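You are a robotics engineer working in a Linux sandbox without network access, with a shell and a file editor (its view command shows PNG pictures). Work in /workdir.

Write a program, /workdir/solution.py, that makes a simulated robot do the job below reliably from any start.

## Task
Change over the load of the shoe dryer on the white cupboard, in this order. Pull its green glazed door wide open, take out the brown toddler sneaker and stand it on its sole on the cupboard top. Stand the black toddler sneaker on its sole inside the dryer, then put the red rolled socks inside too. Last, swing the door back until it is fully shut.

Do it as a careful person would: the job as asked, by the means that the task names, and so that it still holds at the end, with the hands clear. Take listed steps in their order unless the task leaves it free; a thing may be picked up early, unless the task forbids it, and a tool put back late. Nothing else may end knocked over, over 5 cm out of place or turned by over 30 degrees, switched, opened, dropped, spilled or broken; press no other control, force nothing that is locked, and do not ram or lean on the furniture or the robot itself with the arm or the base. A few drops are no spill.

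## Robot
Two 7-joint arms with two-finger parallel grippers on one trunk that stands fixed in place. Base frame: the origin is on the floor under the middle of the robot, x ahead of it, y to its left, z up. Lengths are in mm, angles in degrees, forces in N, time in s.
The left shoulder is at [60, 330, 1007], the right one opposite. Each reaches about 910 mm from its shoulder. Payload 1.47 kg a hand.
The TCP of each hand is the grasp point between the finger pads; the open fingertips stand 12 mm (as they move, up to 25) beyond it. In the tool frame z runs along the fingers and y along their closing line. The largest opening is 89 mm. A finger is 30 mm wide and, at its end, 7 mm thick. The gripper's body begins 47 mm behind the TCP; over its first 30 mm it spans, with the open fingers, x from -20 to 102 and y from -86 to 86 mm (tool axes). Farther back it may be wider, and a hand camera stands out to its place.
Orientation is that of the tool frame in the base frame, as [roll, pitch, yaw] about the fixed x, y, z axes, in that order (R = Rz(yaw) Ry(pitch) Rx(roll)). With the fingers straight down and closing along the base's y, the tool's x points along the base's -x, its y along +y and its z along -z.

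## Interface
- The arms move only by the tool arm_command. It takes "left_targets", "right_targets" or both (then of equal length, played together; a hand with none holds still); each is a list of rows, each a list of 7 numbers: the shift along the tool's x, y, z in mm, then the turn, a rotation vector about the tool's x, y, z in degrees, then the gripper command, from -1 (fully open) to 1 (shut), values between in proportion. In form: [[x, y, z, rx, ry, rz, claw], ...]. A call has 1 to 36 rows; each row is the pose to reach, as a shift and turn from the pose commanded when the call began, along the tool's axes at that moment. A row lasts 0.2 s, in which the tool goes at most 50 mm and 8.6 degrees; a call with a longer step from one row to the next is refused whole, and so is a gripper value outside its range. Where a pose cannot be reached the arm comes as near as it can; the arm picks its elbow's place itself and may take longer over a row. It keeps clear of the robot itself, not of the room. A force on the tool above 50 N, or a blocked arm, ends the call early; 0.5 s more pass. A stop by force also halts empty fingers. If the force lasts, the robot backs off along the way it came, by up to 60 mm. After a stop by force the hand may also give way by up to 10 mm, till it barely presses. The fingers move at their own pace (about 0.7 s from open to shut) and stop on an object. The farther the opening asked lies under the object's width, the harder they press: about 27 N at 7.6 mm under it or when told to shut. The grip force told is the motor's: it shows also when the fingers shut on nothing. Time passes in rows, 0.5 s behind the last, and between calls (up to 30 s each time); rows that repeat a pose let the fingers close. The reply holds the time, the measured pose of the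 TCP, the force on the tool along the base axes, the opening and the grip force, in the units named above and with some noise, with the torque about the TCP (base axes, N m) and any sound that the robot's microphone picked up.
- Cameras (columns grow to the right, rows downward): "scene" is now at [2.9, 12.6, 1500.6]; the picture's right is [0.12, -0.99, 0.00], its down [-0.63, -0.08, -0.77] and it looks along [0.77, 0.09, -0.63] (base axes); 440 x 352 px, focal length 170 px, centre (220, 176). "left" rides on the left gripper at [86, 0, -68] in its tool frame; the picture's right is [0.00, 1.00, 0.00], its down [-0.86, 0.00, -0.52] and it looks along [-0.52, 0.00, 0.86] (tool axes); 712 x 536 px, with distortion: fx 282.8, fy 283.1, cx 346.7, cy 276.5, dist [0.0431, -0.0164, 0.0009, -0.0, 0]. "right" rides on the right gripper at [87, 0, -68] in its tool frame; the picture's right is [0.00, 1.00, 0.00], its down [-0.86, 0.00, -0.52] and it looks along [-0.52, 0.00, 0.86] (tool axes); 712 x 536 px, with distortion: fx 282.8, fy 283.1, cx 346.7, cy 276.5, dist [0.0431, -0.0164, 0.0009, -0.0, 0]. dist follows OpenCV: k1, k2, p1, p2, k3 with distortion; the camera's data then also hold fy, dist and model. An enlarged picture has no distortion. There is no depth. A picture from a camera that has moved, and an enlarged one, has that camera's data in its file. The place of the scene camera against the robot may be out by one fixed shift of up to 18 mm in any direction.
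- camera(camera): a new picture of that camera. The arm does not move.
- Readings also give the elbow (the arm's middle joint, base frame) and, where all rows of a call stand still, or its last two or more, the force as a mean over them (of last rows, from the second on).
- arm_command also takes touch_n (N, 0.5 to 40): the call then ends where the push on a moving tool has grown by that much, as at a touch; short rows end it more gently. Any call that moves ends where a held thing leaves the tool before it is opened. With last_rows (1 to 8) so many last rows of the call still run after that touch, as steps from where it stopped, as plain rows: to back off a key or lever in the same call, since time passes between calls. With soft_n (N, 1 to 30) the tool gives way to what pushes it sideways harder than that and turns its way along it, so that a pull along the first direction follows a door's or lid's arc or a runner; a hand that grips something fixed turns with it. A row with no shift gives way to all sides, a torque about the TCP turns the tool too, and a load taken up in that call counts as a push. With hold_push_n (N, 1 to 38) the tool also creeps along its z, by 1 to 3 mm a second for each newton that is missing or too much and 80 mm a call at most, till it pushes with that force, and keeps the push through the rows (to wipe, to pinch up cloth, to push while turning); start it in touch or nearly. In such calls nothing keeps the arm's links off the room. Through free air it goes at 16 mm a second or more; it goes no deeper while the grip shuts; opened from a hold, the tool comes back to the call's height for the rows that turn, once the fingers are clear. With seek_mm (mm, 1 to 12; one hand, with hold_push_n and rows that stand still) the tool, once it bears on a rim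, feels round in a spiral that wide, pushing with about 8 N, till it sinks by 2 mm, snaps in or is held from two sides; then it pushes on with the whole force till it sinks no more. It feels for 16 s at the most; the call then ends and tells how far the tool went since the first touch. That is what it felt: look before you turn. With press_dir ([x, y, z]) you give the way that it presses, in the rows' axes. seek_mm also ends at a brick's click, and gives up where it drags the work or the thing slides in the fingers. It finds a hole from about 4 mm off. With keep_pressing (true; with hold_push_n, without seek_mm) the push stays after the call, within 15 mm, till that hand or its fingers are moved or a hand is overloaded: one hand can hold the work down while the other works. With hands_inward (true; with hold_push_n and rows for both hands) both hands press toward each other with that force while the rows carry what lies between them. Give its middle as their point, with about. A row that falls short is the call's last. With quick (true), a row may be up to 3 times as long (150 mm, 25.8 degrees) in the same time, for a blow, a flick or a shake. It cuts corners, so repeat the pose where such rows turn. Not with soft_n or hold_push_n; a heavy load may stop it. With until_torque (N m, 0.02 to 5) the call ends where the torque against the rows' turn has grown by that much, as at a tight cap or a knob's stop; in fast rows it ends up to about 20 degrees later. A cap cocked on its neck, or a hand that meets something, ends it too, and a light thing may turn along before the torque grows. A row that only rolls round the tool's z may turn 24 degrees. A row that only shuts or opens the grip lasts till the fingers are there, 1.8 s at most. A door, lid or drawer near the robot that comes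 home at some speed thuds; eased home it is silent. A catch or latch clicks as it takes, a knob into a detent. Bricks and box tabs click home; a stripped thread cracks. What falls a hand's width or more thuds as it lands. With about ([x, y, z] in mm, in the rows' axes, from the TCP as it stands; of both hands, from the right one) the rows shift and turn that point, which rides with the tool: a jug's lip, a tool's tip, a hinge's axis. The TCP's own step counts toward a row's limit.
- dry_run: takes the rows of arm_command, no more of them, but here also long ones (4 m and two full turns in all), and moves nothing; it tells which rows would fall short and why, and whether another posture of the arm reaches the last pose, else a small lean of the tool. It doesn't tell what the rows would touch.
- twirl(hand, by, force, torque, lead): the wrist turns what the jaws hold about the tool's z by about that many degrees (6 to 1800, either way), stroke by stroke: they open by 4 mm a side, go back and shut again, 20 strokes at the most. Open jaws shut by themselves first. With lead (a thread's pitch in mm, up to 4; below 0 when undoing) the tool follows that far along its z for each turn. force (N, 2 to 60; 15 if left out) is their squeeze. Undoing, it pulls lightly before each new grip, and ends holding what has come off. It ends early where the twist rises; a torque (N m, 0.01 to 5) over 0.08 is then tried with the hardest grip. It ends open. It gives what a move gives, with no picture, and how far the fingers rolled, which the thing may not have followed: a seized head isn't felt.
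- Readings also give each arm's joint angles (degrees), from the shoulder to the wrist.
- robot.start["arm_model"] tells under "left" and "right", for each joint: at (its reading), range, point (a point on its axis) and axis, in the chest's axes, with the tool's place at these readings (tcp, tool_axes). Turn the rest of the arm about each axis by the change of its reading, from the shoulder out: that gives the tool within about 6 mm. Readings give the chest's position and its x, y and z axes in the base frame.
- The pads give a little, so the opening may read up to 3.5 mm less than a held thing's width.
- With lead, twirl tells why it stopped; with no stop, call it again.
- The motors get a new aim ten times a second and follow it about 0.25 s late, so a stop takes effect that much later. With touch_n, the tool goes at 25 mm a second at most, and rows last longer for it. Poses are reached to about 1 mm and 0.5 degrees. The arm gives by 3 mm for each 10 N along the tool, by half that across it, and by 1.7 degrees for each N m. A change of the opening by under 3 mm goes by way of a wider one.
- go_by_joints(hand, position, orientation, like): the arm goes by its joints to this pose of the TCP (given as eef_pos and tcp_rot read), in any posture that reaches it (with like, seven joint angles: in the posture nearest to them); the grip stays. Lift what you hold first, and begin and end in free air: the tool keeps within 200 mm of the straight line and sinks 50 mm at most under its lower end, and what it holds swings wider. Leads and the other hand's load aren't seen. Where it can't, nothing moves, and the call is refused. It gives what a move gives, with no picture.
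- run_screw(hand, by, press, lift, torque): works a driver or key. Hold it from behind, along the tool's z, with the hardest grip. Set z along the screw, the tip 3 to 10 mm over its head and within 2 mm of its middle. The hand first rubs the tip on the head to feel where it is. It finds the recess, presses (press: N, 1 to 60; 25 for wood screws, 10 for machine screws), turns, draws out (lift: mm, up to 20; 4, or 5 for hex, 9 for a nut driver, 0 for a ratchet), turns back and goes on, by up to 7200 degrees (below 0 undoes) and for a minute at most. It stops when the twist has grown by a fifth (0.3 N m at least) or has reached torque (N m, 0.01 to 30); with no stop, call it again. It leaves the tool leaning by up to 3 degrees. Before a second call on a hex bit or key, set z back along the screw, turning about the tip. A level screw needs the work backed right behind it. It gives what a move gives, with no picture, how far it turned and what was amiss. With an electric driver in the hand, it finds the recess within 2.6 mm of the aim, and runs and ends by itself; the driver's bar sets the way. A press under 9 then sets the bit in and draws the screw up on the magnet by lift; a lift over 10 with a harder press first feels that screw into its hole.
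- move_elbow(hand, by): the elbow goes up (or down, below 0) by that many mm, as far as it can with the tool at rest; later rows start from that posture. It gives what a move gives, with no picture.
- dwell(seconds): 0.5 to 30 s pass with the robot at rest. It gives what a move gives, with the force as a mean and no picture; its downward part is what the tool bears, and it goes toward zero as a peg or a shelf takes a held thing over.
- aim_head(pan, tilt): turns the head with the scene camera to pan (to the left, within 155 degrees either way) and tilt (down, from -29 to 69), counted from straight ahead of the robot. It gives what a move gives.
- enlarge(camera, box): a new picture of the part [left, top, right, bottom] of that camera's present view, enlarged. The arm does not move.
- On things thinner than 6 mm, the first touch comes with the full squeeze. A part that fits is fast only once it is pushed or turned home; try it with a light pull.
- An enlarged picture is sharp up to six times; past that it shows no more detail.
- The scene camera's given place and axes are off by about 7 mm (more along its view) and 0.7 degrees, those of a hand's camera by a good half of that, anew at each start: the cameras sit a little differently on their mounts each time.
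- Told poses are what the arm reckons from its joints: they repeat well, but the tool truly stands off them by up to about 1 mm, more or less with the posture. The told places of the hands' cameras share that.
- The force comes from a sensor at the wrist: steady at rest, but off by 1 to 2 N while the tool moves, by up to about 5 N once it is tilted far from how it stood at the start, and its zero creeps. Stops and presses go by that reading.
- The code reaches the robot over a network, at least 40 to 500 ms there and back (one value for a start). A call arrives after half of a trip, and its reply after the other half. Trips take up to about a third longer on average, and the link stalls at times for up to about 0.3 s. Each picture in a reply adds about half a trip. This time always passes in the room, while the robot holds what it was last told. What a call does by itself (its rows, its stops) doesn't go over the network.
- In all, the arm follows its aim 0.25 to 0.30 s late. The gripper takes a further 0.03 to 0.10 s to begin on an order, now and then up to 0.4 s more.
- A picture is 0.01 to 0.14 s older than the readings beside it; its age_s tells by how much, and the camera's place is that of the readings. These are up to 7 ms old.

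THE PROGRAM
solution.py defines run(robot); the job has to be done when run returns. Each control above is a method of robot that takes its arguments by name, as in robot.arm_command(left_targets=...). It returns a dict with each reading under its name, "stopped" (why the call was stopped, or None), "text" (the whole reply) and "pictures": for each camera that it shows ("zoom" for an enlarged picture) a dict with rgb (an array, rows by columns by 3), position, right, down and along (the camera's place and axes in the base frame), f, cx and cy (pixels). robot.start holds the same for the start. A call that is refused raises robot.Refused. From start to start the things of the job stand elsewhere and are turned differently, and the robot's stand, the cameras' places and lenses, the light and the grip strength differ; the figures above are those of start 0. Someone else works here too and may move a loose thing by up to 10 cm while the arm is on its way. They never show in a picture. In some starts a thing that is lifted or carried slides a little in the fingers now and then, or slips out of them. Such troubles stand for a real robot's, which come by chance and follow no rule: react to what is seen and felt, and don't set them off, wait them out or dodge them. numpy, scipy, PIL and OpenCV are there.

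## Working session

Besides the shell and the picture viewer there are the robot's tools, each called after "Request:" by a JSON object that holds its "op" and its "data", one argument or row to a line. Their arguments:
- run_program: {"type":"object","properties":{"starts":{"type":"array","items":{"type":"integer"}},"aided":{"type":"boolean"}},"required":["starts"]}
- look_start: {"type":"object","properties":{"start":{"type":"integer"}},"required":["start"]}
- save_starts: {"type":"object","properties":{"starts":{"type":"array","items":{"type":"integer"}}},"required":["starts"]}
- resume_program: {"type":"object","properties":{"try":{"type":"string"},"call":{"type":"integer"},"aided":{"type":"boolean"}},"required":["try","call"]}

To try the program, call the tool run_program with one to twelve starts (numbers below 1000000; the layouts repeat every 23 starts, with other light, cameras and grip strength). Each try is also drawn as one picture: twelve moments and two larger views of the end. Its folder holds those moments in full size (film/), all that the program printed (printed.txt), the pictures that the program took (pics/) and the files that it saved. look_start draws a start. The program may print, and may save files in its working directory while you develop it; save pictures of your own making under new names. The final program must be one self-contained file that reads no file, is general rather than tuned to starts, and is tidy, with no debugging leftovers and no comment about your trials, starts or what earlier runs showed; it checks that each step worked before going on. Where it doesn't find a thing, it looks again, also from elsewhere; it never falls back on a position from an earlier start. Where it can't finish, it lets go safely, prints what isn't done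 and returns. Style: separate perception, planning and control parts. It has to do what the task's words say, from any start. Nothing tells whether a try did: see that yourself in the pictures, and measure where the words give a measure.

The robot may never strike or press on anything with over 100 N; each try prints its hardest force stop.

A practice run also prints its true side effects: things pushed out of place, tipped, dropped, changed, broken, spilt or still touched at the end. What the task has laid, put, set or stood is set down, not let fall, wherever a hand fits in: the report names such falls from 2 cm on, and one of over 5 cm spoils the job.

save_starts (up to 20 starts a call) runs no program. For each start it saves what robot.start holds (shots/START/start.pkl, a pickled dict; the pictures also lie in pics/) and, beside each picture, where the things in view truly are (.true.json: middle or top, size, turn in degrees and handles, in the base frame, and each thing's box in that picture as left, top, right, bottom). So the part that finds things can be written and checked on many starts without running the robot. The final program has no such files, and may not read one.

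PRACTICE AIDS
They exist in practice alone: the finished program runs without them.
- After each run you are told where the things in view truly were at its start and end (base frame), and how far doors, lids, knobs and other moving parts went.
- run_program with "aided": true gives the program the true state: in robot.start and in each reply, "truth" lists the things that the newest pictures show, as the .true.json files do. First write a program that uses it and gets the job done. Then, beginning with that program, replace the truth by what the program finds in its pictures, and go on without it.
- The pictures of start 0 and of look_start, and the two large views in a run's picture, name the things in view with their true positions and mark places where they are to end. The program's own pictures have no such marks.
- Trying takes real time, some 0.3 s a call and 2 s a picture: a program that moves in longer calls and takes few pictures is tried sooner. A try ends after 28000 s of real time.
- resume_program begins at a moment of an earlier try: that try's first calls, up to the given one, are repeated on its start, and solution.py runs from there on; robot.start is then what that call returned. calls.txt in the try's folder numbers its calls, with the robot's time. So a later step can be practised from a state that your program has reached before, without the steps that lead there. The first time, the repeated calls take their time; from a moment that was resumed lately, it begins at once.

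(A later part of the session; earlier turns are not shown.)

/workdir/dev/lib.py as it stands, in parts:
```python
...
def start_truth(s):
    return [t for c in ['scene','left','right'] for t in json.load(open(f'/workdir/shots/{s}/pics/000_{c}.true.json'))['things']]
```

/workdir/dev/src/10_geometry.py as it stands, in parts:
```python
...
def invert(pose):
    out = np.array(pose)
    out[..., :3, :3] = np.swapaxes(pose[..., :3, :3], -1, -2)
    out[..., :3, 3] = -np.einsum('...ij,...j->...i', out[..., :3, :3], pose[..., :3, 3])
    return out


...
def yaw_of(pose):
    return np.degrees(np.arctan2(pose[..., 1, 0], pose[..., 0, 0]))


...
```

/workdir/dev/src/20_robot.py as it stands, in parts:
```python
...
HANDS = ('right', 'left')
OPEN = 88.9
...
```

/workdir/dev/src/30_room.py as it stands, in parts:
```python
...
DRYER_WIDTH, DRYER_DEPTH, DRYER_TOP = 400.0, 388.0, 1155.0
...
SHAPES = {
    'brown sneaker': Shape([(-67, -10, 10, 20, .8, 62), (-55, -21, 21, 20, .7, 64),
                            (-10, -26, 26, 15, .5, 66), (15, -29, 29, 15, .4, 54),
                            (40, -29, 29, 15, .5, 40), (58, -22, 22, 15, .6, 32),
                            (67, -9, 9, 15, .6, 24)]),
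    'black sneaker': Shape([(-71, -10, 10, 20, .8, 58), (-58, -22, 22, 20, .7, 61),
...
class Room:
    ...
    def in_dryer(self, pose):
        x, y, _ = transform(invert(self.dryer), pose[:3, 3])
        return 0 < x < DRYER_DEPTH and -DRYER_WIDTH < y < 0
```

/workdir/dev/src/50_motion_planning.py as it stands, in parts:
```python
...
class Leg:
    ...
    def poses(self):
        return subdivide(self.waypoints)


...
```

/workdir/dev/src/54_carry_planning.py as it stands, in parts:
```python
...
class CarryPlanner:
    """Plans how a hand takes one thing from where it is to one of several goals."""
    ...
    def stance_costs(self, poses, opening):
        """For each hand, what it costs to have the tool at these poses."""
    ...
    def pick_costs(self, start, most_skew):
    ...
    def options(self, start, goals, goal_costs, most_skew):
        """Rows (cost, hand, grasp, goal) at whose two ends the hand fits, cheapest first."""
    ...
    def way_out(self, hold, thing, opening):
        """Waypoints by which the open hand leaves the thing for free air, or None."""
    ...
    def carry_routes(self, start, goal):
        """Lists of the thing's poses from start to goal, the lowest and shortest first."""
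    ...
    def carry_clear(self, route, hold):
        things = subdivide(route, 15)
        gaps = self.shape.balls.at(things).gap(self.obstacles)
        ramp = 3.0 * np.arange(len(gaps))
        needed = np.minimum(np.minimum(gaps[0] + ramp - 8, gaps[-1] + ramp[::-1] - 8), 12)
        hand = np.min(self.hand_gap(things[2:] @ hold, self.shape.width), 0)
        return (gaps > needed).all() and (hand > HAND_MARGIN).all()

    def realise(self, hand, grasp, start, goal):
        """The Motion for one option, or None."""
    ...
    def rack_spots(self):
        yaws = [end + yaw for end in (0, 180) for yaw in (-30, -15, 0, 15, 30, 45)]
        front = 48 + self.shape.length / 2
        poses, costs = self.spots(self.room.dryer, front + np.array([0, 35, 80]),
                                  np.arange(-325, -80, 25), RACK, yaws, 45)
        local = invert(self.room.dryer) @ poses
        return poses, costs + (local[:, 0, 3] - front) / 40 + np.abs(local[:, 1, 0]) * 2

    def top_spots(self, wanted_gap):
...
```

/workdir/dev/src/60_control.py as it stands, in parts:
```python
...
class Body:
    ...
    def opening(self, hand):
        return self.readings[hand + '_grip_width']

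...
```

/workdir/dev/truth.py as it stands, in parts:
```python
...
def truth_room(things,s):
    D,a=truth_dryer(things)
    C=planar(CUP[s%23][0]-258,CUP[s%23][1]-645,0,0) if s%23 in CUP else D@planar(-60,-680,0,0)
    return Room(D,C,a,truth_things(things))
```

```bash
cd /workdir/dev; cat src/54_carry_planning.py src/60_control.py; cat lib.py truth.py xp.py mk2.sh t7.py
```

```text
# ======================================================================================
# Planning: picking up and setting down
# ======================================================================================

HAND_MARGIN = 6.0
SURFACE_ALLOWANCE = 3.0
LIFT = 20.0
BALANCE_POINT = {'brown sneaker': -4.0, 'black sneaker': -4.0, 'red socks': 0.0}


@dataclass
class Grasps:
    """Poses of the tool in a thing's frame: square to it, and askew about those."""
    square: np.ndarray
    square_cost: np.ndarray
    poses: np.ndarray
    parent: np.ndarray
    opening: np.ndarray
    skew: np.ndarray
    cost: np.ndarray


@dataclass
class Transfer:
    """A way to take a thing from one pose to another."""
    motion: Motion
    hold: np.ndarray
    goal: np.ndarray
    cost: float


def crowding(gap, wanted):
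    """Cost of a gap: none from the wanted one on, and endless under the hand's margin."""
    cost = 8 * np.clip((wanted - gap) / (wanted - HAND_MARGIN), 0, 1) ** 2
    return np.where(gap < HAND_MARGIN, np.inf, cost)


def make_grasps(name):
    """Grasps across the width of a thing that stands as it should."""
    shape = SHAPES[name]
    body = [shape.solid(np.eye(4))]
    square, square_cost, rows = [], [], []
    for heading, pitch, along in product((0, 180), (25, 35, 45, 55, 70, 90, 110), (-30, -15, 0, 15)):
        x = BALANCE_POINT[name] + along
        top = np.interp(x, shape.sections[:, 0], shape.sections[:, 5])
        for height in np.arange(26, top - 12, 4):
            attitude = pointing(heading, pitch)
            if PALM.at(shift(x, 0, height) @ attitude).gap(body) > 5:
                break
        else:
            continue
        if abs(x) > shape.length / 2 - 25:
            continue
        cost = (along / 9) ** 2 + (height - 26) / 3 + max(0, 40 - pitch) / 8
        for yaw, roll, opening in product((0, 10, -10, 20, -20, 30, -30), (0, 12, -12, 24, -24),
                                          (OPEN, 76.0)):
            pose = planar(x, 0, height + abs(roll) / 2, yaw) @ turn('x', roll) @ attitude
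            rows.append((pose, len(square), opening, np.hypot(yaw, 1.3 * roll)))
        square.append(shift(x, 0, height) @ attitude)
        square_cost.append(cost)
    poses, parent, opening, skew = map(np.array, zip(*rows))
    play = np.zeros(len(poses))
    for width in np.unique(opening):
        play[opening == width] = hand_balls(width).at(poses[opening == width]).gap(body)
    cost = np.array(square_cost)[parent] + (skew / 9) ** 2 + 0.1 * np.maximum(10 - play, 0) ** 2
    keep = play > 3
    return Grasps(np.array(square), np.array(square_cost), poses[keep], parent[keep],
                  opening[keep], skew[keep], cost[keep])


GRASPS = {name: make_grasps(name) for name in SHAPES}


class CarryPlanner:
    """Plans how a hand takes one thing from where it is to one of several goals."""

    def __init__(self, room, name):
        self.room, self.name, self.shape, self.grasps = room, name, SHAPES[name], GRASPS[name]
        self.surfaces, self.obstacles = room.surfaces(), room.obstacles(without=name)

    def hand_gap(self, poses, opening):
        balls = hand_balls(opening).at(poses)
        return balls.gap(self.obstacles), balls.gap(self.surfaces) + SURFACE_ALLOWANCE

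    def stance_costs(self, poses, opening):
        """For each hand, what it costs to have the tool at these poses."""
        reach = {hand: ARMS[hand].overreach(poses) for hand in HANDS}
        near = np.minimum(*reach.values()) < -8
        cost = np.full(len(poses), np.inf)
        beside, below = self.hand_gap(poses[near], opening)
        cost[near] = crowding(beside, 25) + crowding(below, HAND_MARGIN + 1) / 4
        return {hand: cost + np.where(over < -8, np.maximum(over + 50, 0) / 12, np.inf)
                for hand, over in reach.items()}

    def pick_costs(self, start, most_skew):
        grasps = self.grasps
        costs = {hand: np.full(len(grasps.cost), np.inf) for hand in HANDS}
        for opening in np.unique(grasps.opening):
            chosen = (grasps.opening == opening) & (grasps.skew <= most_skew)
            for hand, cost in self.stance_costs(start @ grasps.poses[chosen], opening).items():
                costs[hand][chosen] = cost + grasps.cost[chosen]
        return costs

    def options(self, start, goals, goal_costs, most_skew):
        """Rows (cost, hand, grasp, goal) at whose two ends the hand fits, cheapest first."""
        picks, found = self.pick_costs(start, most_skew), []
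        for index, square in enumerate(self.grasps.square):
            family = np.flatnonzero(self.grasps.parent == index)
            if not any(np.isfinite(picks[hand][family]).any() for hand in HANDS):
                continue
            places = self.stance_costs(goals @ square, OPEN)
            for hand in HANDS:
                place = places[hand] + goal_costs
                place = place + np.abs(wrap(yaw_of(goals) - yaw_of(start))) / 60
                for grasp, goal in product(family[np.argsort(picks[hand][family])[:4]],
                                           np.argsort(place)[:25]):
                    cost = picks[hand][grasp] + place[goal]
                    if np.isfinite(cost):
                        found.append((cost, hand, grasp, goal))
        return sorted(found)

    def way_out(self, hold, thing, opening):
        """Waypoints by which the open hand leaves the thing for free air, or None."""
        backward = -hold[:3, 2] * (1, 1, 0)
        along = thing[:3, 0] * np.sign(backward @ thing[:3, 0] + 1e-6)
        body = [self.shape.solid(thing)]
        inside = self.room.in_dryer(thing)
        steps = [-hold[:3, 2] * 60, along * 45 + (0, 0, 45), along * 60 + (0, 0, 25), (0, 0, 60)]
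        for step in steps[inside:]:
            first = moved(hold, step)
            last = (self.in_front(first, np.array([[0.0, 0, 0]]), 10) if inside
                    else moved(first, (0, 0, max(0, TOP + 125 - first[2, 3]))))
            poses = subdivide([hold, first, last], 10)
            if (np.min(self.hand_gap(poses, opening)) > HAND_MARGIN - 1
                    and hand_balls(opening).at(poses).gap(body).min() > 2.5):
                return [hold, first, last]
        return None

    def in_front(self, pose, points, gap):
        """The pose drawn back from the dryer till its points are that far before its mouth."""
        depth = transform(invert(self.room.dryer) @ pose, points)[:, 0].max()
        return moved(pose, self.room.dryer[:3, 0] * min(0, DOOR_THICKNESS - gap - depth))

    def carry_routes(self, start, goal):
        """Lists of the thing's poses from start to goal, the lowest and shortest first."""
        inside = self.room.in_dryer(start), self.room.in_dryer(goal)
        if inside == (False, True):
            for route in self.carry_routes(goal, start):
                yield route[::-1]
            return
        low = max(start[2, 3], goal[2, 3]) + LIFT
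        for height in (low, TOP + 90):
            a, b = (moved(pose, (0, 0, height - pose[2, 3])) for pose in (start, goal))
            if inside[0] == inside[1]:
                yield [start, a, b, goal]
                continue
            a = moved(start, (0, 0, LIFT))
            across = self.room.dryer[:3, 1]
            for gap, turn_early in product((18, 60), (0.0, 1.0)):
                gates = []
                for pose, side, share in ((a, -325, 0.0), (b, -455, turn_early)):
                    gate = np.array(pose)
                    gate[:3, :3] = blend(start, goal, share)[:3, :3]
                    offset = side - transform(invert(self.room.dryer), pose[:3, 3])[1]
                    gates.append(self.in_front(moved(gate, across * offset), self.shape.points, gap))
                out = self.in_front(a, self.shape.points, gap)
                yield [start, a, blend(a, out, 0.6), *gates, b, goal]
                yield [start, a, out, self.in_front(b, self.shape.points, gap), b, goal]

    def carry_clear(self, route, hold):
        things = subdivide(route, 15)
        gaps = self.shape.balls.at(things).gap(self.obstacles)
        ramp = 3.0 * np.arange(len(gaps))
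        needed = np.minimum(np.minimum(gaps[0] + ramp - 8, gaps[-1] + ramp[::-1] - 8), 12)
        hand = np.min(self.hand_gap(things[2:] @ hold, self.shape.width), 0)
        return (gaps > needed).all() and (hand > HAND_MARGIN).all()

    def realise(self, hand, grasp, start, goal):
        """The Motion for one option, or None."""
        hold, opening = start @ self.grasps.poses[grasp], self.grasps.opening[grasp]
        square = self.grasps.square[self.grasps.parent[grasp]]
        way_in, way_out = self.way_out(hold, start, opening), self.way_out(goal @ square, goal, OPEN)
        if way_in is None or way_out is None:
            return None
        solids = self.surfaces + self.obstacles
        lifted = moved(hold, (0, 0, LIFT / 2))
        fitted = 0
        for route in self.carry_routes(start, goal):
            # A thing gripped askew comes square to the fingers, and the hand goes on from there.
            route = [hold @ invert(square), lifted @ invert(square), *route[1 + (len(route) < 4):]]
            if self.grasps.skew[grasp] > 0:
                route[2] = blend(route[2], moved(route[1], route[2][:3, 3] - route[1][:3, 3]), 1.0)
            if not self.carry_clear(route, square):
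                continue
            legs = {'reach': Leg(way_in[::-1], opening, solids),
                    'carry': Leg([pose @ square for pose in route], opening, solids),
                    'leave': Leg(way_out, OPEN, solids)}
            motion, fitted = fit_posture(hand, legs, PARKED), fitted + 1
            if motion or fitted == 2:
                return motion
        return None

    def plan(self, start, goals, goal_costs, most_skew, patience=60):
        """The best Transfer found, or None."""
        best, failures, successes = None, {}, 0
        for cost, hand, grasp, goal in self.options(start, goals, goal_costs, most_skew):
            keys = (hand, self.grasps.parent[grasp]), (hand, 'goal', goal)
            if any(failures.get(key, 0) >= 3 for key in keys):
                continue
            motion = self.realise(hand, grasp, start, goals[goal])
            for key in keys:
                failures[key] = failures.get(key, 0) + 1
            patience -= 1
            if motion:
                successes += 1
                if best is None or cost + motion.cost / 2 < best.cost:
                    best = Transfer(motion, self.grasps.poses[grasp], goals[goal],
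                                    cost + motion.cost / 2)
            if successes == 4 or patience == 0:
                break
        return best

    def spots(self, frame, xs, ys, height, yaws, wanted_gap):
        """Poses on a grid at which the thing stands free, and their costs."""
        x, y, yaw = np.array(list(product(xs, ys, yaws))).T
        poses = frame @ planar(x, y, height, yaw)
        gap = self.shape.balls.at(poses).gap(self.obstacles)
        poses, gap = poses[gap > 14], gap[gap > 14]
        return poses, crowding(gap, wanted_gap)

    def rack_spots(self):
        yaws = [end + yaw for end in (0, 180) for yaw in (-30, -15, 0, 15, 30, 45)]
        front = 48 + self.shape.length / 2
        poses, costs = self.spots(self.room.dryer, front + np.array([0, 35, 80]),
                                  np.arange(-325, -80, 25), RACK, yaws, 45)
        local = invert(self.room.dryer) @ poses
        return poses, costs + (local[:, 0, 3] - front) / 40 + np.abs(local[:, 1, 0]) * 2

    def top_spots(self, wanted_gap):
        right_wall = transform(invert(self.room.cupboard) @ self.room.dryer, (0, -DRYER_WIDTH, 0))
        poses, costs = self.spots(self.room.cupboard, np.arange(60, 380, 28),
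                                  np.arange(45, right_wall[1], 22), TOP, range(0, 360, 15),
                                  wanted_gap)
        footprint = transform(invert(self.room.cupboard) @ poses, self.shape.points)
        edge = np.minimum(footprint[..., 0].min(1) - 20, footprint[..., 1].min(1))
        return poses[edge > 8], (costs + crowding(edge, 35) / 2)[edge > 8]


# ======================================================================================
# Control
# ======================================================================================

ROW_TIME, MOST_ROWS = 0.2, 36


def timed(waypoints, speed, turn_rate):
    """One pose a row along the waypoints, easing in and out."""
    poses = np.array(waypoints)
    far, turned = separation(poses[:-1], poses[1:])
    rows = np.maximum(far / speed, turned / turn_rate) / ROW_TIME
    marks = np.r_[0, np.cumsum(rows + 1e-9)]
    count = int(np.ceil(marks[-1] + 1))
    pace = np.minimum(1, np.minimum(np.arange(count) + 1, np.arange(count, 0, -1)) / 2)
    out = []
    for mark in np.cumsum(pace) / pace.sum() * marks[-1]:
        i = min(np.searchsorted(marks, mark), len(rows)) - 1
        out.append(blend(poses[i], poses[i + 1], (mark - marks[i]) / (marks[i + 1] - marks[i])))
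    return np.array(out)


class Body:
    """The robot's calls, in terms of poses and openings."""

    def __init__(self, robot):
        self.robot, self.readings = robot, robot.start
        self.claw = {hand: -1.0 for hand in HANDS}

    def pose(self, hand):
        pose = shift(*self.readings[hand + '_eef_pos'])
        angles = self.readings[hand + '_tcp_rot']
        pose[:3, :3] = Rotation.from_euler('xyz', angles, degrees=True).as_matrix()
        return pose

    def joints(self, hand):
        return np.array(self.readings[hand + '_joint angles'], float)

    def other_joints(self, hand):
        return self.joints(HANDS[hand == HANDS[0]])

    def opening(self, hand):
        return self.readings[hand + '_grip_width']

    def force(self, hand):
        return np.array(self.readings[hand + '_force'], float)

    def _call(self, control, **arguments):
        try:
            self.readings = control(**arguments)
        except self.robot.Refused as refusal:
            raise Failure(f'a move was refused: {refusal}') from refusal
        return self.readings['stopped']

    def _rows(self, hand, poses, **options):
        relative = invert(self.pose(hand)) @ poses
        rows = np.c_[relative[:, :3, 3], rotation_vector(relative),
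                     np.full(len(poses), self.claw[hand])]
        return self._call(self.robot.arm_command, **{hand + '_targets': rows.tolist()}, **options)

    def move(self, hand, waypoints, speed=200.0, turn_rate=38.0, **options):
        """Take the tool through the waypoints; returns why it was stopped, or None."""
        poses = timed([self.pose(hand), *waypoints], speed, turn_rate)
        for part in np.array_split(poses, int(np.ceil(len(poses) / MOST_ROWS))):
            stopped = self._rows(hand, part, **options)
            if stopped:
                return stopped
        return None

    def grip(self, hand, opening):
        """Send the fingers to an opening, and return the one that they reach."""
        self.claw[hand] = float(np.clip(1 - 2 * opening / OPEN, -1, 1))
        self._rows(hand, self.pose(hand)[None])
        return self.opening(hand)

    def hop(self, hand, joints):
        """Go by the joints to a posture close by."""
        pose = ARMS[hand].tool(joints)
        angles = Rotation.from_matrix(pose[:3, :3]).as_euler('xyz', degrees=True)
        return self._call(self.robot.go_by_joints, hand=hand, position=pose[:3, 3].tolist(),
                          orientation=angles.tolist(), like=joints.tolist())

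    def travel(self, hand, goal, solids):
        """Take an empty hand through free air to a posture."""
        for _ in range(4):
            planner = RoutePlanner(hand, self.opening(hand), solids, self.other_joints(hand))
            route = planner.route(self.joints(hand), goal)
            if route is None:
                break
            for joints in [hop for a, b in zip(route, route[1:]) for hop in planner.hops(a, b)]:
                if self.hop(hand, joints) or np.abs(self.joints(hand) - joints).max() > 20:
                    break
            else:
                return
        raise Failure(f'the {hand} arm found no free way')
import glob,json,time,pickle,sys
for _f in sorted(glob.glob('/workdir/dev/src/*.py')): exec(compile(open(_f).read(),_f,'exec'))
np.set_printoptions(precision=1,suppress=True,linewidth=170)
exec(open('/workdir/dev/truth.py').read())
def start_truth(s):
    return [t for c in ['scene','left','right'] for t in json.load(open(f'/workdir/shots/{s}/pics/000_{c}.true.json'))['things']]
NAMES={'right toddler suede sneaker':'brown sneaker','right toddler mesh sneaker':'black sneaker','rolled socks':'red socks'}
def truth_things(things):
    return {NAMES[t['name']]:planar(t['centre'][0],t['centre'][1],t['foot_top_z'][0],t['yaw']) for t in things if t['name'] in NAMES}
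def truth_dryer(things):
    d=[t for t in things if t['name']=='shoe dryer door'][0];p=np.array(d['pivot'][:2]);h=np.array(d['handles'][0][:2])-p
    return planar(*p,0,np.degrees(np.arctan2(h[1],h[0])-np.arctan2(-370,-40))+d['now']),d['now']
CUP={0:(855,300),1:(805,200),2:(755,250),3:(855,300),4:(805,250),5:(755,350),6:(855,250),7:(855,350),8:(805,250),9:(805,250),10:(805,300),11:(755,350),12:(755,300),13:(855,450),14:(755,250),15:(755,150),17:(855,350),18:(805,400),19:(805,100),20:(755,250),21:(905,300),22:(755,250)}
def truth_room(things,s):
    D,a=truth_dryer(things)
    C=planar(CUP[s%23][0]-258,CUP[s%23][1]-645,0,0) if s%23 in CUP else D@planar(-60,-680,0,0)
    return Room(D,C,a,truth_things(things))
import pickle
np.set_printoptions(precision=1,suppress=True,linewidth=170)
class X(Body):
    n=0
    def _call(self,control,**a):
        r=Body._call(self,control,**a);R=self.readings
        h=a.get('hand') or ('left' if 'left_targets' in a else 'right')
        extra=[l for l in R['text'].split('\n') if not l.startswith(('left_','right_','clock','chest','head','left joints','right joints'))]
        print(R['clock'],h[0],'J' if 'hand' in a else len(a[h+'_targets']),R[h+'_eef_pos'],'F',R[h+'_force'],'w',R[h+'_grip_width'],R[h+'_finger_force'],*[e[:150] for e in extra])
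        return r
    def shot(self,cam,box=None):
        r=self.robot.camera(camera=cam) if box is None else self.robot.enlarge(camera=cam,box=box)
        p=list(r['pictures'].values())[0]
        p={**p,'cam':cam,'state':{k:v for k,v in self.readings.items() if k not in('pictures','text')},'truth':r.get('truth')}
        pickle.dump(p,open(f'shot{self.n:02d}.pkl','wb')); self.n+=1; return p
    def door(self):
        t=[t for t in self.readings.get('truth') or [] if t['name']=='shoe dryer door']
        print('   door',t[0]['now'] if t else None)
    def look(self,hand,room,eye,target):
        al=np.array(target,float)-eye;al/=np.linalg.norm(al);a=np.cross(al,[.01,.02,1]);a/=np.linalg.norm(a)
        C=shift(*eye);C[:3,:3]=np.c_[a,np.cross(al,a),al];best=None
        M=np.array(CAMERA_ON_TOOL);M[:3,:3]=Rotation.from_matrix(M[:3,:3]).as_matrix()
        for w in range(0,360,30):
            T=C@turn('z',w)@invert(M)
            if hand_balls(OPEN).at(T).gap(room.solids())<20: continue
            m=fit_posture(hand,{'a':Leg([T,T],OPEN,room.solids())},self.other_joints(hand))
            if m and(best is None or m.cost<best.cost): best=m
        if best is None: print('no view',eye);return
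        self.travel(hand,best.posture,room.solids());return self.shot(hand)
cd /workdir; cat dev/src/[1-6]*.py dev/truth.py dev/xp.py $1 > solution.py
exec(open('/workdir/dev/lib.py').read())
print({n:(len(g.square),len(g.poses)) for n,g in GRASPS.items()})
def d(room,T,start):
    if T is None: return 'NONE'
    z=T.hold[:3,2];g=invert(room.dryer)@T.goal
    return f"{T.motion.hand[0]} c{T.cost:.0f} s{T.hold[0,3]:.0f} h{T.hold[2,3]:.0f} z{z} w{T.motion.legs['reach'].opening:.0f} ->({g[0,3]:.0f},{g[1,3]:.0f},{yaw_of(g):.0f})"
for s in map(int,sys.argv[1:]) if len(sys.argv)>1 else range(23):
    room=truth_room(start_truth(s),s);room.door_angle=105;t=time.time();out=[]
    for n in SHAPES:
        P=CarryPlanner(room,n)
        goals,c=P.top_spots(70) if n[:2]=='br' else P.rack_spots()
        if n[:2]=='bl': c=c+np.abs((invert(room.dryer)@goals)[:,1,3]+125)/25
        T=P.plan(room.things[n],goals,c,21);out.append(d(room,T,room.things[n]))
        if T: room.things[n]=T.goal
    print(s,' | '.join(out),round(time.time()-t))
```

```bash
cd /workdir/dev; python3 - <<'E'
import re
p='src/30_room.py';s=open(p).read()
s=s.replace("return 0 < x < DRYER_DEPTH and -DRYER_WIDTH < y < 0","return bool(0 < x < DRYER_DEPTH and -DRYER_WIDTH < y < 0)")
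open(p,'w').write(s)
p='src/54_carry_planning.py';s=open(p).read()
old=s[s.index("            # A thing gripped askew"):s.index("            if not self.carry_clear(route, square):")]
new="""            # A thing gripped askew comes square to the fingers, and the hand goes on from there.
            route = [hold @ invert(square), lifted @ invert(square), *route[1:]]
"""
s=s.replace(old,new)
open(p,'w').write(s)
E
timeout 550 python3 t7.py 0 1 2 3 4 5 2>&1 | tail -20
```

```text
{'brown sneaker': (48, 1574), 'black sneaker': (49, 1206), 'red socks': (34, 552)}
0 r c26 s-4 h30 z[-0.8  0.  -0.6] w89 ->(293,-588,-153) | NONE | r c12 s-15 h26 z[ 0.9  0.  -0.4] w89 ->(91,-200,-0) 15
1 r c22 s11 h26 z[-0.8  0.  -0.6] w89 ->(199,-483,-157) | NONE | r c17 s15 h26 z[-0.7  0.  -0.7] w89 ->(91,-200,-165) 17
2 r c24 s-4 h30 z[-0.8  0.  -0.6] w89 ->(219,-466,-150) | NONE | NONE 21
3 r c15 s11 h26 z[-0.8  0.  -0.6] w89 ->(263,-488,-170) | r c26 s-19 h46 z[ 0.7  0.  -0.7] w76 ->(119,-125,15) | r c11 s-15 h26 z[ 0.8  0.  -0.6] w89 ->(91,-250,-0) 15
4 r c15 s11 h26 z[-0.8  0.  -0.6] w89 ->(56,-493,176) | r c14 s11 h30 z[-0.8  0.  -0.6] w89 ->(119,-150,-165) | NONE 13
5 NONE | r c24 s-19 h54 z[ 0.8  0.  -0.6] w89 ->(119,-100,30) | NONE 5
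```

```bash
cd /workdir/dev; cat > t8.py <<'E'
exec(open('/workdir/dev/lib.py').read())
from collections import Counter
s=int(sys.argv[1]);n=[k for k in SHAPES if k.startswith(sys.argv[2])][0]
room=truth_room(start_truth(s),s);room.door_angle=105
print('dryer',room.dryer[:2,3],yaw_of(room.dryer),'cup',room.cupboard[:2,3])
for k,p in room.things.items(): print(k,p[:3,3],yaw_of(p),(invert(room.dryer)@p)[:2,3],yaw_of(invert(room.dryer)@p))
if n[:2]!='br': del room.things['brown sneaker']
P=CarryPlanner(room,n);start=room.things[n]
goals,c=P.top_spots(70) if n[:2]=='br' else P.rack_spots()
print(len(goals),'goals')
picks=P.pick_costs(start,21);print({h:np.isfinite(v).sum() for h,v in picks.items()})
for i,sq in enumerate(P.grasps.square):
    f=P.grasps.parent==i
    pl=P.stance_costs(goals@sq,OPEN)
    print(i,sq[:3,3],sq[:3,2].round(2)*10,round(P.grasps.square_cost[i],1),f.sum(),{h:(round(picks[h][f].min(),1) if f.any() else None,round((pl[h]+c).min(),1)) for h in HANDS})
opts=P.options(start,goals,c,21);print(len(opts))
C=Counter()
for cost,hand,grasp,goal in opts[::max(1,len(opts)//60)]:
    hold=start@P.grasps.poses[grasp];square=P.grasps.square[P.grasps.parent[grasp]]
    wi=P.way_out(hold,start,P.grasps.opening[grasp]);wo=P.way_out(goals[goal]@square,goals[goal],OPEN)
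    if wi is None: C[hand,'in']+=1;continue
    if wo is None: C[hand,'out']+=1;continue
    ok=[P.carry_clear(r,square) for r in P.carry_routes(start,goals[goal])]
    if not any(ok): C[hand,'route']+=1;continue
    C[hand,'ok' if P.realise(hand,grasp,start,goals[goal]) else 'arm']+=1
print(C)
E
python3 t8.py 0 bl
```

```text
dryer [585. 293.] 3.092719695605221 cup [ 597. -345.]
brown sneaker [716.  49. 836.] -177.0 [ 117.6 -250.7] 179.9072803043948
black sneaker [ 778. -235.  800.] -87.0 [ 164.2 -537.6] -90.09271969560521
red socks [ 662. -291.  800.] 74.0 [  45.4 -587.3] 70.90728030439479
342 goals
{'right': np.int64(117), 'left': np.int64(0)}
0 [-34.   0.  38.] [ 9.1  0.  -4.2] 17.0 28 {'right': (np.float64(inf), np.float64(-0.0)), 'left': (np.float64(inf), np.float64(-0.0))}
1 [-34.   0.  34.] [ 8.2  0.  -5.7] 14.4 26 {'right': (np.float64(inf), np.float64(-0.0)), 'left': (np.float64(inf), np.float64(-0.0))}
2 [-19.   0.  54.] [ 8.2  0.  -5.7] 12.7 26 {'right': (np.float64(inf), np.float64(-0.0)), 'left': (np.float64(inf), np.float64(-0.0))}
3 [-34.   0.  38.] [ 7.1  0.  -7.1] 15.1 28 {'right': (np.float64(inf), np.float64(-0.0)), 'left': (np.float64(inf), np.float64(-0.0))}
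4 [-19.   0.  46.] [ 7.1  0.  -7.1] 9.4 24 {'right': (np.float64(inf), np.float64(-0.0)), 'left': (np.float64(inf), np.float64(-0.0))}
5 [-4.  0. 54.] [ 7.1  0.  -7.1] 9.3 28 {'right': (np.float64(inf), np.float64(-0.0)), 'left': (np.float64(inf), np.float64(-0.0))}
6 [-34.   0.  34.] [ 5.7  0.  -8.2] 13.8 30 {'right': (np.float64(inf), np.float64(-0.0)), 'left': (np.float64(inf), np.float64(-0.0))}
7 [-19.   0.  42.] [ 5.7  0.  -8.2] 8.1 22 {'right': (np.float64(inf), np.float64(-0.0)), 'left': (np.float64(inf), np.float64(-0.0))}
8 [-4.  0. 46.] [ 5.7  0.  -8.2] 6.7 24 {'right': (np.float64(inf), np.float64(0.4)), 'left': (np.float64(inf), np.float64(0.4))}
9 [11.  0. 46.] [ 5.7  0.  -8.2] 9.4 24 {'right': (np.float64(16.6), np.float64(0.4)), 'left': (np.float64(inf), np.float64(0.4))}
10 [-34.   0.  30.] [ 3.4  0.  -9.4] 12.4 30 {'right': (np.float64(22.6), np.float64(1.7)), 'left': (np.float64(inf), np.float64(1.7))}
11 [-19.   0.  38.] [ 3.4  0.  -9.4] 6.8 22 {'right': (np.float64(11.8), np.float64(6.2)), 'left': (np.float64(inf), np.float64(6.2))}
12 [-4.  0. 38.] [ 3.4  0.  -9.4] 4.0 22 {'right': (np.float64(8.9), np.float64(6.4)), 'left': (np.float64(inf), np.float64(6.2))}
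13 [11.  0. 38.] [ 3.4  0.  -9.4] 6.8 22 {'right': (np.float64(13.3), np.float64(7.5)), 'left': (np.float64(inf), np.float64(6.2))}
14 [-34.   0.  30.] [  0.   0. -10.] 12.4 30 {'right': (np.float64(16.0), np.float64(inf)), 'left': (np.float64(inf), np.float64(8.0))}
15 [-19.   0.  30.] [  0.   0. -10.] 4.1 26 {'right': (np.float64(7.5), np.float64(inf)), 'left': (np.float64(inf), np.float64(8.0))}
16 [-4.  0. 30.] [  0.   0. -10.] 1.3 26 {'right': (np.float64(6.9), np.float64(inf)), 'left': (np.float64(inf), np.float64(8.0))}
17 [11.  0. 26.] [  0.   0. -10.] 2.8 24 {'right': (np.float64(14.5), np.float64(inf)), 'left': (np.float64(inf), np.float64(5.0))}
18 [-34.   0.  38.] [-3.4  0.  -9.4] 15.1 28 {'right': (np.float64(18.3), np.float64(9.2)), 'left': (np.float64(inf), np.float64(6.2))}
19 [-19.   0.  30.] [-3.4  0.  -9.4] 4.1 24 {'right': (np.float64(9.0), np.float64(3.5)), 'left': (np.float64(inf), np.float64(1.7))}
20 [-4.  0. 26.] [-3.4  0.  -9.4] 0.0 22 {'right': (np.float64(8.8), np.float64(1.2)), 'left': (np.float64(inf), np.float64(0.5))}
21 [11.  0. 26.] [-3.4  0.  -9.4] 2.8 22 {'right': (np.float64(13.7), np.float64(0.5)), 'left': (np.float64(inf), np.float64(0.5))}
22 [-19.   0.  50.] [-9.1  0.  -4.2] 12.7 22 {'right': (np.float64(25.8), np.float64(-0.0)), 'left': (np.float64(inf), np.float64(-0.0))}
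23 [-4.  0. 46.] [-9.1  0.  -4.2] 8.5 22 {'right': (np.float64(20.5), np.float64(-0.0)), 'left': (np.float64(inf), np.float64(-0.0))}
24 [11.  0. 34.] [-9.1  0.  -4.2] 7.3 20 {'right': (np.float64(inf), np.float64(-0.0)), 'left': (np.float64(inf), np.float64(-0.0))}
25 [-34.   0.  50.] [-8.2  0.  -5.7] 19.7 30 {'right': (np.float64(27.0), np.float64(-0.0)), 'left': (np.float64(inf), np.float64(-0.0))}
26 [-19.   0.  42.] [-8.2  0.  -5.7] 8.7 22 {'right': (np.float64(21.0), np.float64(-0.0)), 'left': (np.float64(inf), np.float64(-0.0))}
27 [-4.  0. 38.] [-8.2  0.  -5.7] 4.6 20 {'right': (np.float64(18.6), np.float64(-0.0)), 'left': (np.float64(inf), np.float64(-0.0))}
28 [11.  0. 30.] [-8.2  0.  -5.7] 4.7 20 {'right': (np.float64(inf), np.float64(-0.0)), 'left': (np.float64(inf), np.float64(-0.0))}
29 [-34.   0.  46.] [-7.1  0.  -7.1] 17.8 30 {'right': (np.float64(22.6), np.float64(0.0)), 'left': (np.float64(inf), np.float64(-0.0))}
30 [-19.   0.  38.] [-7.1  0.  -7.1] 6.8 24 {'right': (np.float64(14.0), np.float64(-0.0)), 'left': (np.float64(inf), np.float64(-0.0))}
31 [-4.  0. 30.] [-7.1  0.  -7.1] 1.3 22 {'right': (np.float64(17.5), np.float64(-0.0)), 'left': (np.float64(inf), np.float64(-0.0))}
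32 [11.  0. 26.] [-7.1  0.  -7.1] 2.8 22 {'right': (np.float64(19.0), np.float64(-0.0)), 'left': (np.float64(inf), np.float64(-0.0))}
33 [-34.   0.  42.] [-5.7  0.  -8.2] 16.4 28 {'right': (np.float64(20.4), np.float64(0.1)), 'left': (np.float64(inf), np.float64(0.0))}
34 [-19.   0.  34.] [-5.7  0.  -8.2] 5.4 24 {'right': (np.float64(12.0), np.float64(0.0)), 'left': (np.float64(inf), np.float64(-0.0))}
35 [-4.  0. 26.] [-5.7  0.  -8.2] 0.0 22 {'right': (np.float64(13.2), np.float64(0.0)), 'left': (np.float64(inf), np.float64(-0.0))}
36 [11.  0. 26.] [-5.7  0.  -8.2] 2.8 22 {'right': (np.float64(16.8), np.float64(-0.0)), 'left': (np.float64(inf), np.float64(-0.0))}
37 [-34.   0.  38.] [-3.4  0.  -9.4] 15.1 28 {'right': (np.float64(19.5), np.float64(9.2)), 'left': (np.float64(inf), np.float64(6.2))}
38 [-19.   0.  30.] [-3.4  0.  -9.4] 4.1 24 {'right': (np.float64(9.0), np.float64(3.5)), 'left': (np.float64(inf), np.float64(1.7))}
39 [-4.  0. 26.] [-3.4  0.  -9.4] 0.0 22 {'right': (np.float64(8.8), np.float64(1.2)), 'left': (np.float64(inf), np.float64(0.5))}
40 [11.  0. 26.] [-3.4  0.  -9.4] 2.8 22 {'right': (np.float64(13.7), np.float64(0.5)), 'left': (np.float64(inf), np.float64(0.5))}
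41 [-34.   0.  30.] [ -0.   0. -10.] 12.4 30 {'right': (np.float64(inf), np.float64(inf)), 'left': (np.float64(inf), np.float64(8.0))}
42 [-19.   0.  30.] [ -0.   0. -10.] 4.1 26 {'right': (np.float64(inf), np.float64(inf)), 'left': (np.float64(inf), np.float64(8.0))}
43 [-4.  0. 30.] [ -0.   0. -10.] 1.3 26 {'right': (np.float64(8.7), np.float64(inf)), 'left': (np.float64(inf), np.float64(8.0))}
44 [11.  0. 26.] [ -0.   0. -10.] 2.8 24 {'right': (np.float64(14.5), np.float64(inf)), 'left': (np.float64(inf), np.float64(5.0))}
45 [-34.   0.  30.] [ 3.4 -0.  -9.4] 12.4 30 {'right': (np.float64(inf), np.float64(1.7)), 'left': (np.float64(inf), np.float64(1.7))}
46 [-19.   0.  38.] [ 3.4 -0.  -9.4] 6.8 22 {'right': (np.float64(inf), np.float64(6.2)), 'left': (np.float64(inf), np.float64(6.2))}
47 [-4.  0. 38.] [ 3.4 -0.  -9.4] 4.0 22 {'right': (np.float64(inf), np.float64(6.4)), 'left': (np.float64(inf), np.float64(6.2))}
48 [11.  0. 38.] [ 3.4 -0.  -9.4] 6.8 22 {'right': (np.float64(17.4), np.float64(7.5)), 'left': (np.float64(inf), np.float64(6.2))}
1855
Counter({('right', 'out'): 35, ('right', 'arm'): 21, ('right', 'route'): 6})
```

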